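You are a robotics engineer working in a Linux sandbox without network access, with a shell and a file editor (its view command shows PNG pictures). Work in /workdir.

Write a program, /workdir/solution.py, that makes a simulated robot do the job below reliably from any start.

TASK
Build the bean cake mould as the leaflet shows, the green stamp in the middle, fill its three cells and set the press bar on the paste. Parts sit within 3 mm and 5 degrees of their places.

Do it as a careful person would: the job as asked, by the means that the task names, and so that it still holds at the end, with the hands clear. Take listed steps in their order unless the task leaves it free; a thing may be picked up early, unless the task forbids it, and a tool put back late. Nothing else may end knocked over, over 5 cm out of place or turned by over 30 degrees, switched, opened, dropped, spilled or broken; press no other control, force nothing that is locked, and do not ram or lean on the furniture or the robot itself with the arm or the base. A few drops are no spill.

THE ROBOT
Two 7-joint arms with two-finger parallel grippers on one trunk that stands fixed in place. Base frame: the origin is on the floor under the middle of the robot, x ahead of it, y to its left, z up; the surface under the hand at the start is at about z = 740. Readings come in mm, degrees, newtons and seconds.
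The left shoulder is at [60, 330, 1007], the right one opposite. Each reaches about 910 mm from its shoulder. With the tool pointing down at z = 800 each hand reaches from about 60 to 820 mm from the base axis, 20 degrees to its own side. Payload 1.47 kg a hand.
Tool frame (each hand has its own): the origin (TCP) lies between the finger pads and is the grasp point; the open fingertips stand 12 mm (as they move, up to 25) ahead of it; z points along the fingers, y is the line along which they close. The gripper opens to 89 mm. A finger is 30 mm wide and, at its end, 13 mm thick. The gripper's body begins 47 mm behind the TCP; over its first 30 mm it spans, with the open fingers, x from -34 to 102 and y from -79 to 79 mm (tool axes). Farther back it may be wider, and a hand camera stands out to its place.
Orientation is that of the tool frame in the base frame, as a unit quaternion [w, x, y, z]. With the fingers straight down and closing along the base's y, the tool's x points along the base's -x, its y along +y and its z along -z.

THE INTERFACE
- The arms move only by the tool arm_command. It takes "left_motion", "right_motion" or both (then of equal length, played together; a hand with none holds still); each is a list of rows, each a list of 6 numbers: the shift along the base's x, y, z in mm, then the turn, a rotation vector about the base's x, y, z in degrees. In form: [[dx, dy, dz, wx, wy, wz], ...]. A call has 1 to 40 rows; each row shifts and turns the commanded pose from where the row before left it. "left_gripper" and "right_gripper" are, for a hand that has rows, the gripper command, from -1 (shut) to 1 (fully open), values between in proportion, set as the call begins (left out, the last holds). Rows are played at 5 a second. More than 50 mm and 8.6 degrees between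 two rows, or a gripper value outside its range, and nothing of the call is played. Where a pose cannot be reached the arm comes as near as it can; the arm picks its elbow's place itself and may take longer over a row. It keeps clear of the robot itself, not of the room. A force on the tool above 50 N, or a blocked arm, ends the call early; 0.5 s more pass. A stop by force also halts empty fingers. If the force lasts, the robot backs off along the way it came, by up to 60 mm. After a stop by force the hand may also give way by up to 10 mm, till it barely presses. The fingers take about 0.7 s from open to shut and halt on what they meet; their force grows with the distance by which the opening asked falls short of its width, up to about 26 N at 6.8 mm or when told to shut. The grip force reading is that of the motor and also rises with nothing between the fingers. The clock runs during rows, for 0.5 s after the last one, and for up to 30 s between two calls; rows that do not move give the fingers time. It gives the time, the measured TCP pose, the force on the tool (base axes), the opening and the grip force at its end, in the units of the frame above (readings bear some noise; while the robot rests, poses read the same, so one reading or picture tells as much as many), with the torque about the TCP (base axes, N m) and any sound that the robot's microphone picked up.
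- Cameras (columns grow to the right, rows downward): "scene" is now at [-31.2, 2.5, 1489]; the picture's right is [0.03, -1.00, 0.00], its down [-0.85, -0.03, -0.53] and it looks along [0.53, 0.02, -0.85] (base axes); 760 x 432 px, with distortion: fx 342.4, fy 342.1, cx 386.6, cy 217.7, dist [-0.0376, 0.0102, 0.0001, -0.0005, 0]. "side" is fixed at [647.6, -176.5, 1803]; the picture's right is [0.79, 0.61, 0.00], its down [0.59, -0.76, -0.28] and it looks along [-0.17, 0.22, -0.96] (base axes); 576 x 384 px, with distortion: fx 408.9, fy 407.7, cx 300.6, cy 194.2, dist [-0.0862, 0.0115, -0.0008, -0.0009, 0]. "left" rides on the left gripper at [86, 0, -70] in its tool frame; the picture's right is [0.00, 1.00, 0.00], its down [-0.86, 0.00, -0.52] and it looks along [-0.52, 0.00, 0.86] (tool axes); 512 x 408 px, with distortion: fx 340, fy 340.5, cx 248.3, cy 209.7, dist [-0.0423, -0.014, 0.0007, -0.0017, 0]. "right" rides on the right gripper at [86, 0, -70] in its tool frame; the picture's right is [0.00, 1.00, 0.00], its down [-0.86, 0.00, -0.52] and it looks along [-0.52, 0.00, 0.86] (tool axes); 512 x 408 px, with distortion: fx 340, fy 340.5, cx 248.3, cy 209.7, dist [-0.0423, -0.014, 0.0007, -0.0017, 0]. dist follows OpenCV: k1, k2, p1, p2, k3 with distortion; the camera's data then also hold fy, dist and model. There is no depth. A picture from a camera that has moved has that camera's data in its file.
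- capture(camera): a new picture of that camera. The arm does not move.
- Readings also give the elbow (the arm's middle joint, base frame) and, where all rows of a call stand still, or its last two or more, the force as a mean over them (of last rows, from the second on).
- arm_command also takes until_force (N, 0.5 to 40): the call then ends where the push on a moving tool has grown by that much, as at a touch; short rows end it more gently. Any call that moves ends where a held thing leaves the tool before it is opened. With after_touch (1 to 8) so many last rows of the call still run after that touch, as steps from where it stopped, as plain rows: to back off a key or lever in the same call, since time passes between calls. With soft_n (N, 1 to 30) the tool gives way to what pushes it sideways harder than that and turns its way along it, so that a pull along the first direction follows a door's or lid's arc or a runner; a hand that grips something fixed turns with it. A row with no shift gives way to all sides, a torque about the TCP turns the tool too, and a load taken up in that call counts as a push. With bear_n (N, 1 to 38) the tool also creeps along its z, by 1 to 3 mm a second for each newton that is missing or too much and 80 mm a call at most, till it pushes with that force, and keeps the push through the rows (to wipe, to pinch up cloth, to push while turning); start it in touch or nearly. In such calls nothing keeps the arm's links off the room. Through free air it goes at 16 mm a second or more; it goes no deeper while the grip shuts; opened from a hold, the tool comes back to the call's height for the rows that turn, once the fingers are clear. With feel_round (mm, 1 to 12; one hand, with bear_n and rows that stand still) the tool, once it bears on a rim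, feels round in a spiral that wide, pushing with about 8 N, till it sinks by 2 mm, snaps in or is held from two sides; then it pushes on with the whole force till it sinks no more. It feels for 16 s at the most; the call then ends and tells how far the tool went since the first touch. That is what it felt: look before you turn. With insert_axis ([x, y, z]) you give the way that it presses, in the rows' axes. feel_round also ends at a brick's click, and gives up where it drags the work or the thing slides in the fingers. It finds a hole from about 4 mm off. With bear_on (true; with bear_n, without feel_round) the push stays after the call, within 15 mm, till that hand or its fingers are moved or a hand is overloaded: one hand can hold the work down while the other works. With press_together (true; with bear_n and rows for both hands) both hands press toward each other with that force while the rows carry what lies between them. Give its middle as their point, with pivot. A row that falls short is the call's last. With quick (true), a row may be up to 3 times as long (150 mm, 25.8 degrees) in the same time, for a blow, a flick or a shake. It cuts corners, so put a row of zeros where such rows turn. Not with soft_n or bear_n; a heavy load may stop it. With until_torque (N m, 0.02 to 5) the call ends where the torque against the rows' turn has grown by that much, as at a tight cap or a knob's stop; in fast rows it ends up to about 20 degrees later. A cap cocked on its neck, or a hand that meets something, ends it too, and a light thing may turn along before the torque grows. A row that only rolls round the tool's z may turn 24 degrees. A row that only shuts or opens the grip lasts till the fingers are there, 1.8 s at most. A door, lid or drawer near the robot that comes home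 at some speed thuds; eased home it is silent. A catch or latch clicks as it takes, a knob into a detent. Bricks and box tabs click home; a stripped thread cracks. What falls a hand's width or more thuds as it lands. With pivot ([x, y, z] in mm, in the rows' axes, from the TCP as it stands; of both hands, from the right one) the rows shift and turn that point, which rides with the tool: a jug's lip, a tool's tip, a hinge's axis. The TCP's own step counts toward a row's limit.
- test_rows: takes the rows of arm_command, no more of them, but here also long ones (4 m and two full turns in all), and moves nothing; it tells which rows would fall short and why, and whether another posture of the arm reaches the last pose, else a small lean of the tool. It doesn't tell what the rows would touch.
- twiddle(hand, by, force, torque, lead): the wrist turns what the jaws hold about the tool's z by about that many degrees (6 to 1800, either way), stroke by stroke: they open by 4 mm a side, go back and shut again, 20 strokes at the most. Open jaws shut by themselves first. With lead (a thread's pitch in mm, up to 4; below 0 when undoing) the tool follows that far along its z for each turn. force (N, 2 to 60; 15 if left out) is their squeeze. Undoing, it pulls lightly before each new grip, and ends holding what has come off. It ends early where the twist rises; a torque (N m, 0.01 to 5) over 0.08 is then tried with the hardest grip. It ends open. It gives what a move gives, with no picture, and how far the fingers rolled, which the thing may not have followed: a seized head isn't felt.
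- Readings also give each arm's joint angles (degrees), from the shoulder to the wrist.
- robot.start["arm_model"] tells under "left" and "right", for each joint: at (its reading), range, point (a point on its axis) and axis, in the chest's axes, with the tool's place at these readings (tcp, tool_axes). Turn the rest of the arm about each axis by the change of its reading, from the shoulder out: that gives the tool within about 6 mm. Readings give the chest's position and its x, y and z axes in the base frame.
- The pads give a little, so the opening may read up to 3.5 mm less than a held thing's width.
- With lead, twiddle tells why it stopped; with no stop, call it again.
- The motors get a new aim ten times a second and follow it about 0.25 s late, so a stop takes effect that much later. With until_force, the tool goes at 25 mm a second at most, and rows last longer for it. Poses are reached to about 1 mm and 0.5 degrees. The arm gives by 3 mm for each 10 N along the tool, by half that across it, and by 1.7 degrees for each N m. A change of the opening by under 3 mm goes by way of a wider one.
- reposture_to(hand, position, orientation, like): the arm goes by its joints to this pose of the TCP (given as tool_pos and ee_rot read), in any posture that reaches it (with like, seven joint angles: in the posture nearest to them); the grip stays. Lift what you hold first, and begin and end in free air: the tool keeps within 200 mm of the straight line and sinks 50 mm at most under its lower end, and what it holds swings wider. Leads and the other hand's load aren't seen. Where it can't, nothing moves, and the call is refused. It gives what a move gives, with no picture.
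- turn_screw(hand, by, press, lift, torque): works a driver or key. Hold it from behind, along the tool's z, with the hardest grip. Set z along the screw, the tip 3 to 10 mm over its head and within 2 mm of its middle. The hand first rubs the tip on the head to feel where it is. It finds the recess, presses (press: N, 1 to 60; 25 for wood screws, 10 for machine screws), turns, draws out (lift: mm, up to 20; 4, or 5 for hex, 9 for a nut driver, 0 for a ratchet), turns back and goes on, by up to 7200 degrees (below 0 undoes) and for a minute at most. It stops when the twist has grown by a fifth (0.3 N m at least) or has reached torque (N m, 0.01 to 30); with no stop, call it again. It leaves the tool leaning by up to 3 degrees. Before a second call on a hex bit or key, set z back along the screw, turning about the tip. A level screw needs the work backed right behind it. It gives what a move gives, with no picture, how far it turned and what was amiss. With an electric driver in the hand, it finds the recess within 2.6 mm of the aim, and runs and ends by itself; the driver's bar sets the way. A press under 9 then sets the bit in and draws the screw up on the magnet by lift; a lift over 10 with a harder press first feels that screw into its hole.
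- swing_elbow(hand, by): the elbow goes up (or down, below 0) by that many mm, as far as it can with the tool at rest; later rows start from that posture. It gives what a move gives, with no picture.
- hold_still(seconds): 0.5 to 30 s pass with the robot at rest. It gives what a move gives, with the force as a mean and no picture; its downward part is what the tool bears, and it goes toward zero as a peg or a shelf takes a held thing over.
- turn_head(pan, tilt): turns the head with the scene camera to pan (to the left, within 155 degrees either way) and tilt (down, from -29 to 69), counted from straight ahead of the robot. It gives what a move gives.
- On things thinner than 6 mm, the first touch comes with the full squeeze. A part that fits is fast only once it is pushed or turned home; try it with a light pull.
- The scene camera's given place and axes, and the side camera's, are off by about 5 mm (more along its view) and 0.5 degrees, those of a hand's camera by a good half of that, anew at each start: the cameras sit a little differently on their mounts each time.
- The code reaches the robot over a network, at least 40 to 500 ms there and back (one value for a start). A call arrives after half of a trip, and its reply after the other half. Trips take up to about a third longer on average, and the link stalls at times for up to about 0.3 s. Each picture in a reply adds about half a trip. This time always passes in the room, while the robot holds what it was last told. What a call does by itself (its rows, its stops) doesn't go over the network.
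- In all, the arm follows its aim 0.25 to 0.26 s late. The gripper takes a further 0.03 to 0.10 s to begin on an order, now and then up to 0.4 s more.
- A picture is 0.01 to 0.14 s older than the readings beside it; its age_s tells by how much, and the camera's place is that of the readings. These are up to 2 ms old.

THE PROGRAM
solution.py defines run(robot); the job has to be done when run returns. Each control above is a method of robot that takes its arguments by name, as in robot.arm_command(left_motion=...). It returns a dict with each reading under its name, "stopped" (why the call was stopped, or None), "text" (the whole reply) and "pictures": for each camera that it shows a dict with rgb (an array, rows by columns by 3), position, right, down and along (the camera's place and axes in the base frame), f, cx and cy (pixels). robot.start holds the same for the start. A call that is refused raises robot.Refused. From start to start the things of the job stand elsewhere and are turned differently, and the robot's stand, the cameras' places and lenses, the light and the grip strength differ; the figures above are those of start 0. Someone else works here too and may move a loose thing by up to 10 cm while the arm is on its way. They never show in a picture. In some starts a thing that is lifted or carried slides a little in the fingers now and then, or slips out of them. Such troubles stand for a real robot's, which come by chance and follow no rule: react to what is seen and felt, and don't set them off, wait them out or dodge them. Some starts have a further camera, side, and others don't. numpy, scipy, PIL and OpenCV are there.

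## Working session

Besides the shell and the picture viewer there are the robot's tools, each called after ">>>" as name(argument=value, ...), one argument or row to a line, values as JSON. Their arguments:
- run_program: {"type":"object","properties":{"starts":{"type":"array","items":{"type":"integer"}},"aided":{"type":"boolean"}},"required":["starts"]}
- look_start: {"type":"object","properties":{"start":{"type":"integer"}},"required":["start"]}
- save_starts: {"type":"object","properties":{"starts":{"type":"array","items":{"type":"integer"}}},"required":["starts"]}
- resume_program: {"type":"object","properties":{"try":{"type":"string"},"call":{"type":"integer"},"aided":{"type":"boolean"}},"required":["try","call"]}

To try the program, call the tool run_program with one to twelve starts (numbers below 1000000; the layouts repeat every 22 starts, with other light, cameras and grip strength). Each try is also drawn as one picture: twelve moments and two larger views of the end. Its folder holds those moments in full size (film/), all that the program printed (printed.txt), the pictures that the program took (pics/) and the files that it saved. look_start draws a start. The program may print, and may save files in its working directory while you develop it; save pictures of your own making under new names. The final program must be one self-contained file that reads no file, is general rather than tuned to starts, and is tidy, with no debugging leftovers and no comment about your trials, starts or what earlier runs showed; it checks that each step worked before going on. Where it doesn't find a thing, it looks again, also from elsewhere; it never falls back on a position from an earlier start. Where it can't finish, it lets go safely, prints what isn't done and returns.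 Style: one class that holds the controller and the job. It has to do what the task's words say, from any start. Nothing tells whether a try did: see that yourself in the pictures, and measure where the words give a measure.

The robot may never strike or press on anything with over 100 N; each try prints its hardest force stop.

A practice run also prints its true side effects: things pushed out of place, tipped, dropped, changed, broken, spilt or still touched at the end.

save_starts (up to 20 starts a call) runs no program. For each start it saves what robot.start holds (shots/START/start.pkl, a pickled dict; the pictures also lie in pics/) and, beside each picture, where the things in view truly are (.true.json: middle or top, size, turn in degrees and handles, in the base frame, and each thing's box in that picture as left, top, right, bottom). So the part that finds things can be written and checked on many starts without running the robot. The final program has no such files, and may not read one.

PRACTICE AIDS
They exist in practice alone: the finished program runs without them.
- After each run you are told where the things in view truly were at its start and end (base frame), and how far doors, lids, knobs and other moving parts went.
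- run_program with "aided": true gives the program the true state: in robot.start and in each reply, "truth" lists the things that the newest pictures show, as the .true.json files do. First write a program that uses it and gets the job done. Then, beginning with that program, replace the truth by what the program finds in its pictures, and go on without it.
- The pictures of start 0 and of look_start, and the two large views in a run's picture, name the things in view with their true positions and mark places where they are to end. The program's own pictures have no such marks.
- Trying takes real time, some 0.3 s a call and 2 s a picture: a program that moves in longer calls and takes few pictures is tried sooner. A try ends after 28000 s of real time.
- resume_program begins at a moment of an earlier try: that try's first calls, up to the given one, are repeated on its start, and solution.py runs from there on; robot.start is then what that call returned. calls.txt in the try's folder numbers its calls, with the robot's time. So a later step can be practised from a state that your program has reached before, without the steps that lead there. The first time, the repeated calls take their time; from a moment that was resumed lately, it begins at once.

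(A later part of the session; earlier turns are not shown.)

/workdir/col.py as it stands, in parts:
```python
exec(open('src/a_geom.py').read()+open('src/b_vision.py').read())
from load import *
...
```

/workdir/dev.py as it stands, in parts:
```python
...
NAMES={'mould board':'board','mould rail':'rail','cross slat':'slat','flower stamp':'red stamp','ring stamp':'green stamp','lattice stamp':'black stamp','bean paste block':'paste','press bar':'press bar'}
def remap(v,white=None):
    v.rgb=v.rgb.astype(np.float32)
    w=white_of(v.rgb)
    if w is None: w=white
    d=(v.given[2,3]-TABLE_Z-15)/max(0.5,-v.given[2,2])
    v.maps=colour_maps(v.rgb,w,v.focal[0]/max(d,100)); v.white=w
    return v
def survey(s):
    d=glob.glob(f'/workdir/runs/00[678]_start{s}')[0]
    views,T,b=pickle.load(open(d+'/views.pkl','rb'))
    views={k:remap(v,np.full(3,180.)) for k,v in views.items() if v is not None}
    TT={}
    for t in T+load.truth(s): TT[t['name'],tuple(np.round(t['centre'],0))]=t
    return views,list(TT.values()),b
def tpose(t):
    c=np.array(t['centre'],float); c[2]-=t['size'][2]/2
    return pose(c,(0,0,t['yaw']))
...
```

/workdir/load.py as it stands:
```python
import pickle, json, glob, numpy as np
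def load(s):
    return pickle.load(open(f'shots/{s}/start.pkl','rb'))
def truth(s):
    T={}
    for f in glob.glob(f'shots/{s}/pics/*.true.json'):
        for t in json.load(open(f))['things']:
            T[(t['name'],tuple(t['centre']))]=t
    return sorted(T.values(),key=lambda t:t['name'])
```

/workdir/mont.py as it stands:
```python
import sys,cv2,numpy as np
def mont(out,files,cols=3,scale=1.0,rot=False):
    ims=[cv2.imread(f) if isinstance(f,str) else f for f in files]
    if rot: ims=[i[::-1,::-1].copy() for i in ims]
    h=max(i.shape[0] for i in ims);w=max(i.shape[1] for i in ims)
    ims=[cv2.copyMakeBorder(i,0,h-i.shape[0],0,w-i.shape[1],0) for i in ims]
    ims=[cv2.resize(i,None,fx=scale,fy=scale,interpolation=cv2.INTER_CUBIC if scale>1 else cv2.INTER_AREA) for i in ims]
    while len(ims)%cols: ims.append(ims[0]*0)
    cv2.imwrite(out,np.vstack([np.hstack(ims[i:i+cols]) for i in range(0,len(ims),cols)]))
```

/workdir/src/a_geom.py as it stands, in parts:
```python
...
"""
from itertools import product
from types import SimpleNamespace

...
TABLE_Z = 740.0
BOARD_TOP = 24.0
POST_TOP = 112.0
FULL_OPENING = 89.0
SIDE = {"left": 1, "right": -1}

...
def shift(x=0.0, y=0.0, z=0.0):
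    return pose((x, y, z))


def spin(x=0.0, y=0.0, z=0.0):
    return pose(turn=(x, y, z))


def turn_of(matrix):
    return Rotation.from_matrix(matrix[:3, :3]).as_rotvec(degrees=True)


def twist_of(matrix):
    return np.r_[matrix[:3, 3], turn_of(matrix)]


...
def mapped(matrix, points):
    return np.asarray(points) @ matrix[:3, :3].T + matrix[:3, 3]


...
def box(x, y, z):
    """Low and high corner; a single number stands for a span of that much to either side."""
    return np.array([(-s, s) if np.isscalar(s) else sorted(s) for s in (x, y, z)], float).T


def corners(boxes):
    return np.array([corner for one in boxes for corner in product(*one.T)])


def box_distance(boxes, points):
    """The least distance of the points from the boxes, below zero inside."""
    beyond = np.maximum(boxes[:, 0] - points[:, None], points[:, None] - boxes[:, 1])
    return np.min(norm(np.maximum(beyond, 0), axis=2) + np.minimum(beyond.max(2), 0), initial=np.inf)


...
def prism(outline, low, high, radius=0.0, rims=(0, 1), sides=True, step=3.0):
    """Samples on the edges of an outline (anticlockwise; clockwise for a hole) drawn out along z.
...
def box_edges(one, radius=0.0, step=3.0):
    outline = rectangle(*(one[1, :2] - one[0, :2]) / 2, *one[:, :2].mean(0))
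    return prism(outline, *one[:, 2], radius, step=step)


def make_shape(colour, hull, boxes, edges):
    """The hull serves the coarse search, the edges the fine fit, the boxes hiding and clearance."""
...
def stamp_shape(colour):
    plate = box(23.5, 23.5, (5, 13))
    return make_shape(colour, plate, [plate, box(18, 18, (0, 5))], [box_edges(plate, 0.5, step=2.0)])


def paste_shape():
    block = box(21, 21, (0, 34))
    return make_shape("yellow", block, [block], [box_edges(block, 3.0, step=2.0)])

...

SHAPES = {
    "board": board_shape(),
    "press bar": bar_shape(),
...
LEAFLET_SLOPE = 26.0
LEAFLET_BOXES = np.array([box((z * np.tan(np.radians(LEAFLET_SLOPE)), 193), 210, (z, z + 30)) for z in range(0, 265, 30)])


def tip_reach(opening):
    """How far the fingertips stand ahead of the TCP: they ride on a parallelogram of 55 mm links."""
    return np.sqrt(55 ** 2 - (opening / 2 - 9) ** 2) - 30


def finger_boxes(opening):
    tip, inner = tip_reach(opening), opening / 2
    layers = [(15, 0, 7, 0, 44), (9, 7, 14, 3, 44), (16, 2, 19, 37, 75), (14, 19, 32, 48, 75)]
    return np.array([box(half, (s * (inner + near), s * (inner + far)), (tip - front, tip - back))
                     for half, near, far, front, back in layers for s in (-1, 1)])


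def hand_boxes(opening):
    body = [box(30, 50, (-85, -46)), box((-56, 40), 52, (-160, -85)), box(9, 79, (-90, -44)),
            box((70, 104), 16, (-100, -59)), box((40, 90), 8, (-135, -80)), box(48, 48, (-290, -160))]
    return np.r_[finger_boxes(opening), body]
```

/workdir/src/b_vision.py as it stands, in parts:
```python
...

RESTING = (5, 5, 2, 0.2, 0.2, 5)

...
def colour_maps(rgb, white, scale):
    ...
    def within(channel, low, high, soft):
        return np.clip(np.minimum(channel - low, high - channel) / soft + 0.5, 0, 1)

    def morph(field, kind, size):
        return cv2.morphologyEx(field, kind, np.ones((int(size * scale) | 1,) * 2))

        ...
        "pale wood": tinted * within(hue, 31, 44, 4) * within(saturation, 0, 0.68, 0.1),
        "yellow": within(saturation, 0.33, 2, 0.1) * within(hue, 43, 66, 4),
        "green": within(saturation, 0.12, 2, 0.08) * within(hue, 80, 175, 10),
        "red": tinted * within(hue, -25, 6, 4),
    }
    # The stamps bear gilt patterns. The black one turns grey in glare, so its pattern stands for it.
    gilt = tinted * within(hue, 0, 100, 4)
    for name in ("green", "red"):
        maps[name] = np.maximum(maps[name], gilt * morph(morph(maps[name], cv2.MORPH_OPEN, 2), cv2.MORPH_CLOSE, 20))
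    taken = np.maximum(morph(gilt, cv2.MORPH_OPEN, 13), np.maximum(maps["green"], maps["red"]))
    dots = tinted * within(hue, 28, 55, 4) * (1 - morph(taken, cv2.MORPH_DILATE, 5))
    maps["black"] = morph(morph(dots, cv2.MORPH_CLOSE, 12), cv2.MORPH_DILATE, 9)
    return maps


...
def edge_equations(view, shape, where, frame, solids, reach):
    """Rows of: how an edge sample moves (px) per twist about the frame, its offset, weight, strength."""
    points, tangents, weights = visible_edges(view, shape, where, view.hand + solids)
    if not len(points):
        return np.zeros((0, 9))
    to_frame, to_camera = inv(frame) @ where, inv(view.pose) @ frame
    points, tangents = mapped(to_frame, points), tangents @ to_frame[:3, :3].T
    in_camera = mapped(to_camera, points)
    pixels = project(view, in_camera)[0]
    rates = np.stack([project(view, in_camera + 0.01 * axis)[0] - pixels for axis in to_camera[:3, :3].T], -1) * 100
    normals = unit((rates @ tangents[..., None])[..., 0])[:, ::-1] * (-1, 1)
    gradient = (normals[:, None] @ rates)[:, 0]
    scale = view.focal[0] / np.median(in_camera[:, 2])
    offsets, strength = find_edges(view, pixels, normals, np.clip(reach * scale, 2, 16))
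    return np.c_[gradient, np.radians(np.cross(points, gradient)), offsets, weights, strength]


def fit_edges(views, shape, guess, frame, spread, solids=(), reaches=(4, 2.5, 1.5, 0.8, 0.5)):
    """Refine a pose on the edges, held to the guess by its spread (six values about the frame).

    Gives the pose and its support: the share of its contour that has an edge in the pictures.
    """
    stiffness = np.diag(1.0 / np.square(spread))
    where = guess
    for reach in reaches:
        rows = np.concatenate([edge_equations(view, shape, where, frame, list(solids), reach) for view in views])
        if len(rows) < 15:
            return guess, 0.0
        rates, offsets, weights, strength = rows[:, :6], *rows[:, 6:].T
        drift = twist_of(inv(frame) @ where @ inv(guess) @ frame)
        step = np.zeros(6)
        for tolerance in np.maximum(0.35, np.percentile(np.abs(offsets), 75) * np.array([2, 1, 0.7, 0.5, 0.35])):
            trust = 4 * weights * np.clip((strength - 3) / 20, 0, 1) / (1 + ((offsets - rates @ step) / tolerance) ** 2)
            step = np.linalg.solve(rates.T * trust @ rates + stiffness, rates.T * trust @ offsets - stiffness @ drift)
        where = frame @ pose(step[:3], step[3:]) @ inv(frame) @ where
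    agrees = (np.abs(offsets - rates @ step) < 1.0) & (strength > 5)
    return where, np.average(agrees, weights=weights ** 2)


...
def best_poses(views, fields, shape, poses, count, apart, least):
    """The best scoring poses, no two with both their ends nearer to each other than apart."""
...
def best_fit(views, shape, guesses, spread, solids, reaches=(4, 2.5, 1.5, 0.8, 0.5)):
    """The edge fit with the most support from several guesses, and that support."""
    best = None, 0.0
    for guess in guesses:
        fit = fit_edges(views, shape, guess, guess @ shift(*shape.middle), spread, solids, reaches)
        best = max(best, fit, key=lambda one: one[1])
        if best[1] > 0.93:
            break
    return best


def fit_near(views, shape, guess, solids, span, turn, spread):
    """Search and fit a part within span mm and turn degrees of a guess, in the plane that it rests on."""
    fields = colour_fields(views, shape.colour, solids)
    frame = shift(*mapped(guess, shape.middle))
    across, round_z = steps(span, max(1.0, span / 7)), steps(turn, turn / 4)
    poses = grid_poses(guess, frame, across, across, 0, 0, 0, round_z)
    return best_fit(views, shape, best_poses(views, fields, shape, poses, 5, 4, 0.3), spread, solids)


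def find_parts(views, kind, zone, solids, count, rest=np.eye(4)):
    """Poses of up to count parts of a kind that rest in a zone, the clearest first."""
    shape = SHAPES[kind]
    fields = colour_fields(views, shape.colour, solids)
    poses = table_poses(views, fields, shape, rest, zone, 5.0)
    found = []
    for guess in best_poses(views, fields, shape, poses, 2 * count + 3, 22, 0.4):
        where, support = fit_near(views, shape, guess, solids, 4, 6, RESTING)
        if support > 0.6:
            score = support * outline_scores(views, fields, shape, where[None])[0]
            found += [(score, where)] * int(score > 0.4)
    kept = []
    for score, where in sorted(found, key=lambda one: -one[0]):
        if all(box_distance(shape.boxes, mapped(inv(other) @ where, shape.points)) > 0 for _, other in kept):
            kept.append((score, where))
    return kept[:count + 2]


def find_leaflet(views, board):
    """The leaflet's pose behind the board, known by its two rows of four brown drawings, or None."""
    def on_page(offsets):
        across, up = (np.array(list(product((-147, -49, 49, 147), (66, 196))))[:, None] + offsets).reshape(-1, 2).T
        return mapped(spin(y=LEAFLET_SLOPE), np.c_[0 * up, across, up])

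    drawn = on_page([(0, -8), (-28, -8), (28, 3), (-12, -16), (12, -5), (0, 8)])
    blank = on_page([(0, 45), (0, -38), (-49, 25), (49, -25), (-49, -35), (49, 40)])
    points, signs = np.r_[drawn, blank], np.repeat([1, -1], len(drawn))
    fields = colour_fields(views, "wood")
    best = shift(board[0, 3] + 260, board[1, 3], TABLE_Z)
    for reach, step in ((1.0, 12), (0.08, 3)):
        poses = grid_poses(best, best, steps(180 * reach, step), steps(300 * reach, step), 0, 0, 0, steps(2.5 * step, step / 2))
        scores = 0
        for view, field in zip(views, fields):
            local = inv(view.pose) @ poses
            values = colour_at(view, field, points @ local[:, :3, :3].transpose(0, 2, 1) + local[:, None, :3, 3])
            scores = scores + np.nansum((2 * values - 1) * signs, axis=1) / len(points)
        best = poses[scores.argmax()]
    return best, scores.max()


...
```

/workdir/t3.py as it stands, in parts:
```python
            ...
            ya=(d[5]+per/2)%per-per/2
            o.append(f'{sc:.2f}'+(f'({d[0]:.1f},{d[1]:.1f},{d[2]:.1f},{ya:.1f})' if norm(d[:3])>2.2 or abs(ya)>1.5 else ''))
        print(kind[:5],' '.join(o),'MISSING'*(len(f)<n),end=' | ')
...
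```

View /workdir/pics/m.png

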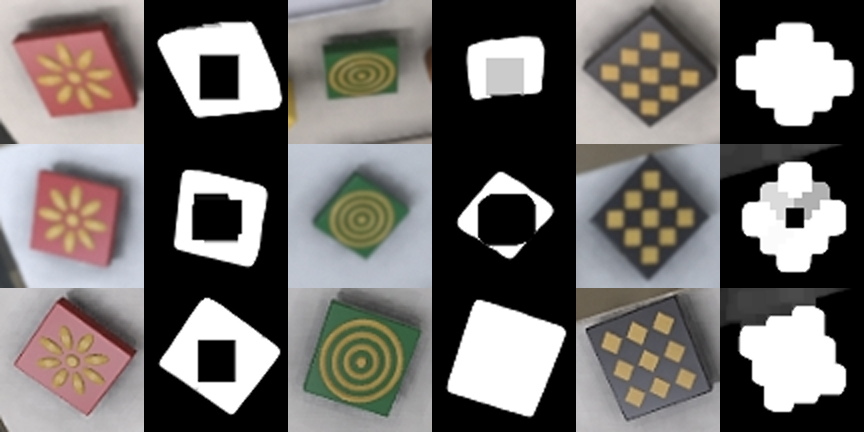

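```bash
cd /workdir && python - <<'E'
s=open('src/b_vision.py').read()
s=s.replace("cv2.MORPH_OPEN, 2), cv2.MORPH_CLOSE, 20))","cv2.MORPH_OPEN, 2), cv2.MORPH_CLOSE, 46))")
s=s.replace('''    maps["black"] = morph(morph(dots, cv2.MORPH_CLOSE, 12), cv2.MORPH_DILATE, 9)
''','''    pattern = morph(dots, cv2.MORPH_CLOSE, 15)
    plate = morph(pattern, cv2.MORPH_DILATE, 28) * within(value, -1, 0.78, 0.1) * (1 - tinted)
    maps["black"] = np.maximum(morph(pattern, cv2.MORPH_DILATE, 5), plate)
''')
s=s.replace("RESTING = (5, 5, 2, 0.2, 0.2, 5)","RESTING = (5, 5, 0.05, 0.02, 0.02, 5)")
s=s.replace("[(0, -8), (-28, -8), (28, 3), (-12, -16), (12, -5), (0, 8)]","[(0, -8), (-28, -8), (28, -5), (-12, -12), (12, -10), (0, 8)]")
s=s.replace('''    best = None, 0.0
    for guess in guesses:
        fit = fit_edges(views, shape, guess, guess @ shift(*shape.middle), spread, solids, reaches)
        best = max(best, fit, key=lambda one: one[1])
        if best[1] > 0.93:
            break
    return best
''','''    fits = [fit_edges(views, shape, guess, guess @ shift(*shape.middle), spread, solids, reaches) for guess in guesses]
    return max(fits, key=lambda fit: fit[1], default=(None, 0.0))
''')
s=s.replace('''    return best_fit(views, shape, best_poses(views, fields, shape, poses, 5, 4, 0.3), spread, solids)
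''','''    guesses = best_poses(views, fields, shape, poses, 3, 4, 0.3)
    if shape.hull[1, 0] > 50:
        guesses += [first @ shift(along) for first in guesses[:1] for along in (-12, -6, 6, 12)]
    if shape.colour == "yellow":
        guesses += [shift(z=up) @ first for first in guesses[:1] for up in (-TRAY_FLOOR, TRAY_FLOOR)
                    if -2 < first[2, 3] + up - TABLE_Z < TRAY_FLOOR + 2]
    return best_fit(views, shape, guesses, spread, solids)
''')
open('src/b_vision.py','w').write(s)
s=open('src/a_geom.py').read()
s=s.replace("POST_TOP = 112.0\n","POST_TOP = 112.0\nTRAY_FLOOR = 4.0\n")
open('src/a_geom.py','w').write(s)
E
sed -i 's/if norm(d\[:3\])>2.2/if norm(d[:3])>2.5/' t3.py
export OMP_NUM_THREADS=1 OPENBLAS_NUM_THREADS=1; python t3.py 0 1 2 3 4 5 6 7 8 9 10 > o1.txt & python t3.py 11 12 13 14 15 16 17 18 19 20 21 > o2.txt; wait; cat o1.txt o2.txt
```

```text
0 leaflet [ -2. -11.   4.] 1.89 | press 0.67  | rail 0.91 0.90  | slat 0.94 0.93 0.90 0.90 0.43(-266.0,-58.7,0.0,25.7)  | paste 0.97 0.95 0.80  | red s 0.87  | green 0.98  | black 0.84  | 23
1 leaflet [12. -5.  0.] 1.37 | press 0.60  | rail 0.84 0.82  | slat 0.91 0.91 0.90 0.87  | paste 0.97 0.94 0.74  | red s 0.98  | green 0.90  | black 0.68  | 25
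2 leaflet [ 2. -9.  2.] 1.53 | press 0.61  | rail 0.88 0.86  | slat 0.90 0.89 0.83 0.74 0.43(-20.8,33.6,0.0,7.1)  | paste 0.97 0.95 0.88  | red s 0.90  | green 0.93  | black 0.57  | 26
3 leaflet [ 4. -6.  3.] 1.54 | press 0.70  | rail 0.88 0.78  | slat 0.89 0.82 0.79 0.76  | paste 0.98 0.96 0.93  | red s 0.97  | green 0.96  | black 0.57  | 21
4 leaflet [-4.  1.  2.] 1.68 | press 0.76  | rail 0.85 0.82  | slat 0.99 0.86 0.85 0.82  | paste 0.95 0.94 0.91  | red s 0.97  | green 0.93  | black 0.54  | 21
5 leaflet [-3. -0.  4.] 1.58 | press 0.67  | rail 0.90 0.78  | slat 0.90 0.88 0.87 0.87  | paste 0.95 0.88 0.88  | red s 0.88  | green 0.99  | black 0.71  | 22
6 leaflet [3. 3. 4.] 1.57 | press 0.62  | rail 0.89 0.80  | slat 0.93 0.91 0.88 0.83  | paste 0.97(1.1,1.0,-4.0,0.5) 0.97 0.96  | red s 0.99  | green 0.92  | black 0.75  | 20
7 leaflet [-1.  1.  3.] 1.82 | press 0.50  | rail 0.86 0.79  | slat 0.97 0.83 0.81 0.71(2.0,1.7,-0.1,-0.0)  | paste 1.00 0.99 0.91  | red s 0.79  | green 0.92  | black 0.55  | 20
8 leaflet [2. 4. 3.] 1.57 | press 0.70  | rail 0.91 0.87  | slat 0.94 0.94 0.94 0.87  | paste 0.99 0.98 0.96  | red s 0.90  | green 0.99  | black 0.59  | 21
9 leaflet [-2.  3.  3.] 1.87 | press 0.52  | rail 0.97 0.86  | slat 0.90 0.86 0.85 0.72  | paste 0.96(0.3,-0.2,-4.0,0.4) 0.94(1.6,-0.3,-0.0,1.5) 0.91  | red s 0.95  | green 0.98  | black 0.72  | 21
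10 leaflet [ 8. -9.  4.] 1.73 | press 0.64  | rail 0.99 0.96  | slat 1.00 0.89 0.89 0.85  | paste 0.98(-0.0,0.8,-4.0,0.2) 0.95 0.86(1.7,-1.2,4.0,0.2)  | red s 0.81  | green 1.00  | black 0.67  | 19
11 leaflet [ 6. -9.  3.] 1.47 | press 0.66  | rail 0.88 0.82  | slat 0.96 0.88 0.86 0.84 0.41(28.2,157.6,-0.0,-1.8)  | paste 0.98 0.96(-0.4,1.4,-4.0,0.3) 0.95  | red s 0.87  | green 0.94  | black 0.76  | 22
12 leaflet [10.  3.  5.] 1.64 | press 0.55  | rail 0.90 0.82  | slat 0.94 0.87 0.86 0.82  | paste 0.99 0.98 0.97  | red s 0.93  | green 1.00  | black 0.54(-4.7,0.4,0.0,-0.5)  | 20
13 leaflet [-3.  3.  2.] 1.55 | press 0.61  | rail 0.83 0.81  | slat 0.90 0.87 0.86 0.86  | paste 0.96 0.93 0.92  | red s 0.77  | green 1.00  | black 0.53  | 24
14 leaflet [11. -0.  1.] 1.6 | press 0.73  | rail 0.93 0.90  | slat 0.90 0.88 0.88 0.85  | paste 0.96 0.95 0.90  | red s 0.82  | green 0.91  | black 0.61  | 19
15 leaflet [5. 4. 3.] 1.66 | press 0.64  | rail 0.86 0.81  | slat 0.87 0.85 0.82 0.79  | paste 0.99 0.99 0.97  | red s 0.99  | green 0.95  | black 0.55(-6.3,-0.6,0.0,-0.3)  | 25
16 leaflet [-4.  0.  2.] 1.63 | press 0.60  | rail 0.84 0.83  | slat 0.93 0.89 0.85 0.84 0.41(-127.5,4.0,0.0,86.9)  | paste 0.94 0.91 0.78  | red s 0.95  | green 0.91  | black 0.51  | 24
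17 leaflet [  4. -10.   5.] 1.58 | press 0.68  | rail 0.90 0.84  | slat 0.94 0.90 0.90 0.82  | paste 0.96 0.95 0.94  | red s 0.85  | green 0.92  | black 0.71  | 24
18 leaflet [11.  4.  4.] 1.54 | press 0.73  | rail 0.91 0.86  | slat 0.92 0.91 0.85 0.84  | paste 0.97 0.95 0.91  | red s 0.97  | green 0.95  | black 0.69  | 23
19 leaflet [-5.  1.  5.] 1.58 | press 0.64  | rail 0.89 0.85  | slat 0.94 0.93 0.90 0.88  | paste 0.99 0.95 0.94  | red s 0.95  | green 0.91  | black 0.74  | 21
20 leaflet [-1.  4.  1.] 1.92 | press 0.53  | rail 0.95 0.84  | slat 0.87 0.85 0.83 0.74  | paste 0.95 0.95 0.85  | red s 0.78  | green 0.89  | black 0.59  | 20
21 leaflet [-6.  0.  2.] 1.64 | press 0.67  | rail 0.86 0.84  | slat 0.93 0.92 0.90 0.90  | paste 0.98(-0.2,-1.2,-4.0,-1.3) 0.98 0.96  | red s 0.87  | green 0.99  | black 0.67  | 22
```

```bash
cd /workdir && python - <<'E'
s=open('src/a_geom.py').read()
s=s.replace('''    plate = box(23.5, 23.5, (5, 13))
    return make_shape(colour, plate, [plate, box(18, 18, (0, 5))], [box_edges(plate, 0.5, step=2.0)])
''','''    plate = box(23.5, 23.5, (5, 13))
    edges = [box_edges(plate, 0.5, step=2.0)]
    if colour == "black":
        diamond = 5.5 * np.array([(1, 0), (0, 1), (-1, 0), (0, -1)])
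        edges += [prism(diamond + place, 13, 15, rims=(1,), sides=False) for place in product((-13.5, 0, 13.5), repeat=2)]
    return make_shape(colour, plate, [plate, box(18, 18, (0, 5))], edges)
''')
s=s.replace('''SHAPES = {
''','''def joined_shape(base, parts):
    """One shape of a base and the parts (shape, pose) that sit squarely on it."""
    boxes, edges = list(base.boxes), [base.edges]
    for shape, where in parts:
        moved = [mapped(where, corners([one])) for one in shape.boxes]
        boxes += [np.sort(points, 0).reshape(2, 4, 3).mean(1) for points in moved]
        turned = shape.edges[:, :4] @ where[:3, :3].T
        turned[:, 0] += where[:3, 3]
        edges.append(np.concatenate([turned, shape.edges[:, 4:]], 1))
    return make_shape(base.colour, base.hull, boxes, edges)


def solid_shape(boxes, step):
    hull = np.array([boxes[:, 0].min(0), boxes[:, 1].max(0)])
    return make_shape(None, hull, boxes, [box_edges(one, step=step) for one in boxes])


def gap_between(shape, where, other, other_where):
    """The least distance between two shapes, below zero where they overlap; 40 at most."""
    gap = 40.0
    for first, second, relative in ((shape, other, inv(where) @ other_where), (other, shape, inv(other_where) @ where)):
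        points = mapped(relative, second.points)
        near = ((points > first.boxes[:, 0].min(0) - gap) & (points < first.boxes[:, 1].max(0) + gap)).all(1)
        gap = min(gap, box_distance(first.boxes, points[near]))
    return gap


SHAPES = {
''')
s=s.replace('''LEAFLET_BOXES = np.array([box((z * np.tan(np.radians(LEAFLET_SLOPE)), 193), 210, (z, z + 30)) for z in range(0, 265, 30)])
''','''LEAFLET = solid_shape(np.array([box((z * np.tan(np.radians(LEAFLET_SLOPE)) - 8, 200), 218, (z, z + 30))
                                for z in range(0, 265, 30)]), 20.0)
''')
s=s.replace('''def hand_boxes(opening):
''','''@lru_cache
def hand_shape(opening):
''').replace("    return np.r_[finger_boxes(opening), body]\n","    return solid_shape(np.r_[finger_boxes(opening), body], 6.0)\n")
s=s.replace("from itertools import product\n","from functools import lru_cache\nfrom itertools import product\n")
s=s.replace("TRAY_FLOOR = 4.0\n","")
open('src/a_geom.py','w').write(s)

s=open('src/b_vision.py').read()
s=s.replace('''    if shape.colour == "yellow":
        guesses += [shift(z=up) @ first for first in guesses[:1] for up in (-TRAY_FLOOR, TRAY_FLOOR)
                    if -2 < first[2, 3] + up - TABLE_Z < TRAY_FLOOR + 2]
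''','')
s=s.replace('''RESTING = (5, 5, 0.05, 0.02, 0.02, 5)
''','''RESTING = (5, 5, 0.05, 0.02, 0.02, 5)
''')
s=s.replace('''def fit_near(views, shape, guess, solids, span, turn, spread):
    """Search and fit a part within span mm and turn degrees of a guess, in the plane that it rests on."""
''','''def fit_near(views, shape, guess, solids, span, turn, spread=RESTING):
    """Search and fit a part within span mm and turn degrees of a guess, in the plane that it rests on."""
    if shape.colour == "yellow":
        spread = np.maximum(spread, (0, 0, 2, 0, 0, 0))  # paste may lie on the tray
''')
s=s.replace("solids, 4, 6, RESTING)","solids, 4, 6)")
s=s.replace("    return kept[:count + 2]\n","    return [where for _, where in kept[:count]]\n")
s=s.replace('''        across, up = (np.array(list(product((-147, -49, 49, 147), (66, 196))))[:, None] + offsets).reshape(-1, 2).T
''','''        drawings = np.c_[[147, 49, -49, -147] * 2, [196] * 4 + [60, 60, 78, 72]]
        across, up = (drawings[:, None] + offsets).reshape(-1, 2).T
''').replace("[(0, -8), (-28, -8), (28, -5), (-12, -12), (12, -10), (0, 8)]","[(0, -8), (-28, -8), (28, 0), (-12, -12), (12, -5), (0, 8)]")
s=s.replace("    return best, scores.max()\n","    return best if scores.max() > 0.5 else None\n")
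# support by edge direction
s=s.replace('''"""Rows of: how an edge sample moves (px) per twist about the frame, its offset, weight, strength."""''',
'''"""Per edge sample: how it moves (px) per twist about the frame; offset, weight, strength, direction."""''')
s=s.replace("        return np.zeros((0, 9))\n","        return np.zeros((0, 10))\n    lengthwise = np.abs(tangents[:, 0]) > 0.9\n")
s=s.replace("offsets, weights, strength]\n","offsets, weights, strength, lengthwise]\n")
s=s.replace("rates, offsets, weights, strength = rows","rates, offsets, weights, strength, lengthwise = rows")
s=s.replace('''    return where, np.average(agrees, weights=weights ** 2)
''','''    weights = weights ** 2
    for group in (lengthwise == 0, lengthwise == 1):
        weights[group] /= weights[group].sum() + 8
    return where, np.average(agrees, weights=weights)
''')
open('src/b_vision.py','w').write(s)
E
cat > src/path.py <<'E'


def straight_path(start, end, step, roll=0.0):
    """Poses from start (left out) to end; roll is the share of the turn made about the tool's z."""
    turn = turn_of(inv(start) @ end @ spin(z=-roll))
    travel = end[:3, 3] - start[:3, 3]
    count = int(np.ceil(max(1, norm(travel) / step, (norm(turn) + abs(roll)) / 8)))
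    return [shift(*share * travel) @ start @ spin(*share * turn) @ spin(z=share * roll)
            for share in np.arange(1, count + 1) / count]


def path_through(poses, step=35.0):
    return [one for start, end in zip(poses, poses[1:]) if not np.allclose(start, end)
            for one in straight_path(start, end, step)]


def rows_between(poses):
    return [np.r_[(after - before)[:3, 3], turn_of(after @ inv(before))].tolist()
            for before, after in zip(poses, poses[1:])]


def nearest_on_path(poses, tool):
    """Where on a path a stopped tool's commanded pose lies; the tool's own pose if it is far off."""
    fine = [poses[0]] + path_through(poses, 0.25)
    offsets = [norm((p - tool)[:3, 3]) + 50 * norm((p - tool)[:3, :3]) for p in fine]
    return fine[np.argmin(offsets)] if min(offsets) < 5 else tool


# ---------------------------------------------------------------- grips and seats

def make_grips(yaws, width, top, depth, offsets, leans, cants, extra_cost=0.0):
    """Ways to hold a part by its sides, the fingers' lowest corner at a depth under its top.

    A lean is about the closing line. A cant is across it, so the part tilts as the pads close.
    """
    grips = []
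    for yaw, offset, lean, cant in product(yaws, offsets, leans, cants):
        inside = (depth - 15 * np.sin(np.radians(abs(lean)))) / np.cos(np.radians(lean))
        middle = shift(offset, 0, top - depth / 2) @ spin(z=yaw)
        fingers = shift(z=depth / 2) @ spin(y=180 - lean) @ shift(z=inside - tip_reach(width))
        tilt = np.sin(np.radians(abs(cant)))
        rise = max(0.0, width / 2 * tilt - (top - depth / 2) * (1 - np.cos(np.radians(cant))))
        grips.append(SimpleNamespace(
            width=width, hold=middle @ fingers, take=shift(z=rise) @ middle @ spin(x=cant) @ fingers,
            opening=round(min(FULL_OPENING, width + 9 + 1.5 * depth * tilt)), cant=cant,
            cost=extra_cost + abs(offset) / 4 + max(-0.6 * lean, lean) + 2.5 * abs(cant)))
    return grips


def either_way(*values):
    return [0, *values, *(-value for value in values)]


QUARTERS, HALVES = (0, 90, 180, 270), (0, 180)
STAMP_GRIPS = make_grips(QUARTERS, 47, 13, 6.5, [0], either_way(6, 12), [0])
GRIPS = {
    "green stamp": STAMP_GRIPS, "red stamp": STAMP_GRIPS, "black stamp": STAMP_GRIPS,
    "rail": make_grips(HALVES, 12, 35, 17, either_way(20, 45), either_way(10, 20), either_way(12, 24)),
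    "slat": make_grips(HALVES, 10, 30, 17, either_way(5), either_way(10, 18, 24, 30, 36), either_way(12, 22, 32)),
    "paste": make_grips(QUARTERS, 42, 34, 12, [0], either_way(8, 16, 23, 30), either_way(8)),
    "press bar": (make_grips(HALVES, 22, 50, 20, [0], either_way(10, 20), either_way(6, 12))
                  + make_grips((90, 270), 80, 50, 20, [0], either_way(10, 20), [0], extra_cost=20)),
}


def make_seat(kind, x, y, z, sink, turns, yaw=0.0):
    """A place on the board, how far the part sinks into it, and the turns under which it fits alike."""
    return SimpleNamespace(kind=kind, pose=shift(x, y, z) @ spin(z=yaw), sink=sink, turns=turns)


# In the leaflet's order. The board's x points to the robot's left.
SEATS = ([make_seat(f"{colour} stamp", x, 0, 19, 5, QUARTERS) for colour, x in (("green", 0), ("red", 60), ("black", -60))]
         + [make_seat("rail", 0, y, 19, 5, HALVES) for y in (-31, 31)]
         + [make_seat("slat", x, 0, 24, 30, HALVES, yaw=90) for x in (90, -90, 30, -30)]
         + [make_seat("paste", x, 0, 34.5, 20, QUARTERS) for x in (0, 60, -60)]
         + [make_seat("press bar", 0, 0, 68.5, 32, HALVES)])
E
sed -i 's/^def remap/LEAFLET_BOXES=LEAFLET.boxes\ndef remap/' dev.py
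cat > t3.py <<'E'
from dev import *
cal=pickle.load(open('calib_all.pkl','rb'))
for s in map(int,sys.argv[1:]):
    t0=time.time()
    views,T,b=survey(s)
    for k,v in views.items():
        if k!='scene': v.pose=v.given@cal[s,k[:-2]][0]
    b=cal[s,'left'][1]
    t=[t for t in T if t['name']=='leaflet'][0]
    L=tpose(t)@spin(z=90)@shift(-96.5)
    w=find_leaflet([views[k] for k in ('scene','lefts2','rights2')],b)
    print(s,'leaflet',twist_of(inv(L)@w)[[0,1,5]].round(0),end=' | ')
    solids=[(b,SHAPES['board'].boxes,1.0),(w,LEAFLET_BOXES,-15)]
    c=b[:3,3]
    for kind,n,vk,zone in [('press bar',1,['lefts2','rights2'],((c[0]+80,c[0]+330),(c[1]-200,c[1]+200))),
        ('rail',2,['lefts0','lefts1'],((c[0]-200,c[0]+380),(c[1],c[1]+560))),('slat',4,['lefts0','lefts1','lefts2'],((c[0]-200,c[0]+380),(c[1],c[1]+560)))]+[
        (k,3 if k=='paste' else 1,['rights0','rights1','rights2'],((c[0]-200,c[0]+380),(c[1]-560,c[1]+20))) for k in ('paste','red stamp','green stamp','black stamp')]:
        f=find_parts([views[k] for k in vk],kind,box(*zone,(TABLE_Z,TABLE_Z)),solids,n)
        tr=[tpose(t) for t in T if NAMES.get(t['name'])==kind]
        o=[]
        for p in f:
            d=[twist_of(inv(q)@p) for q in tr]; d=min(d,key=lambda e:norm(e[:2])); per=90 if kind[-5:] in('stamp','paste') else 180
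            ya=(d[5]+per/2)%per-per/2
            if norm(d[:2])>2.2 or abs(ya)>1.5: o.append(f'({d[0]:.1f},{d[1]:.1f},{d[2]:.1f},{ya:.1f})')
        if o or len(f)<n: print(kind[:5],' '.join(o),'MISSING'*(len(f)<n),end=' | ')
        solids+=[(p,SHAPES[kind].boxes,1.0) for p in f[:n]]
    print(round(time.time()-t0))
E
export OMP_NUM_THREADS=1 OPENBLAS_NUM_THREADS=1; python t3.py 0 1 2 3 4 5 6 7 8 9 10 > o1.txt & python t3.py 11 12 13 14 15 16 17 18 19 20 21 > o2.txt; wait; paste o1.txt o2.txt
```

```text
0 leaflet [-14.   9.  -2.] | 30	11 leaflet [-3.  4.  0.] | 26
1 leaflet [ 7. -5. -3.] | 26	12 leaflet [-5. 17. -2.] | slat (2.2,-0.0,-0.0,-0.4)  | black (-4.4,0.4,0.0,-0.7)  | 25
2 leaflet [-6. -9. -1.] | 30	13 leaflet [-13.  12.  -2.] | paste (-2.5,0.9,-3.0,0.3)  | 21
3 leaflet [-2.  7. -2.] | slat (2.3,0.2,-0.0,0.2)  | 23	14 leaflet [ 5.  5. -2.] | 21
4 leaflet [-15.   8.  -2.] | 27	15 leaflet [-5.  4. -0.] | black (-6.4,-0.6,0.0,-0.3)  | 27
5 leaflet [-6. -1.  1.] | 29	16 leaflet [-4.  3.  2.] | 26
6 leaflet [-3.  3.  3.] | 21	17 leaflet [-14.  -2.  -2.] | 23
7 leaflet [-10.   4.  -2.] | rail (1.8,-1.6,0.4,0.1)  | slat (-1.6,-1.8,-0.1,0.5) (2.0,1.7,-0.1,-0.0)  | 21	18 leaflet [-3.  7. -2.] | 26
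8 leaflet [-4.  1.  1.] | 26	19 leaflet [-13.   7.  -2.] | 24
9 leaflet [-12.   4.  -2.] | 28	20 leaflet [-10.  10.  -2.] | 21
10 leaflet [-5.  2. -0.] | 17	21 leaflet [-15.   7.  -2.] | slat (1.7,1.5,-0.0,-0.5)  | 25
```

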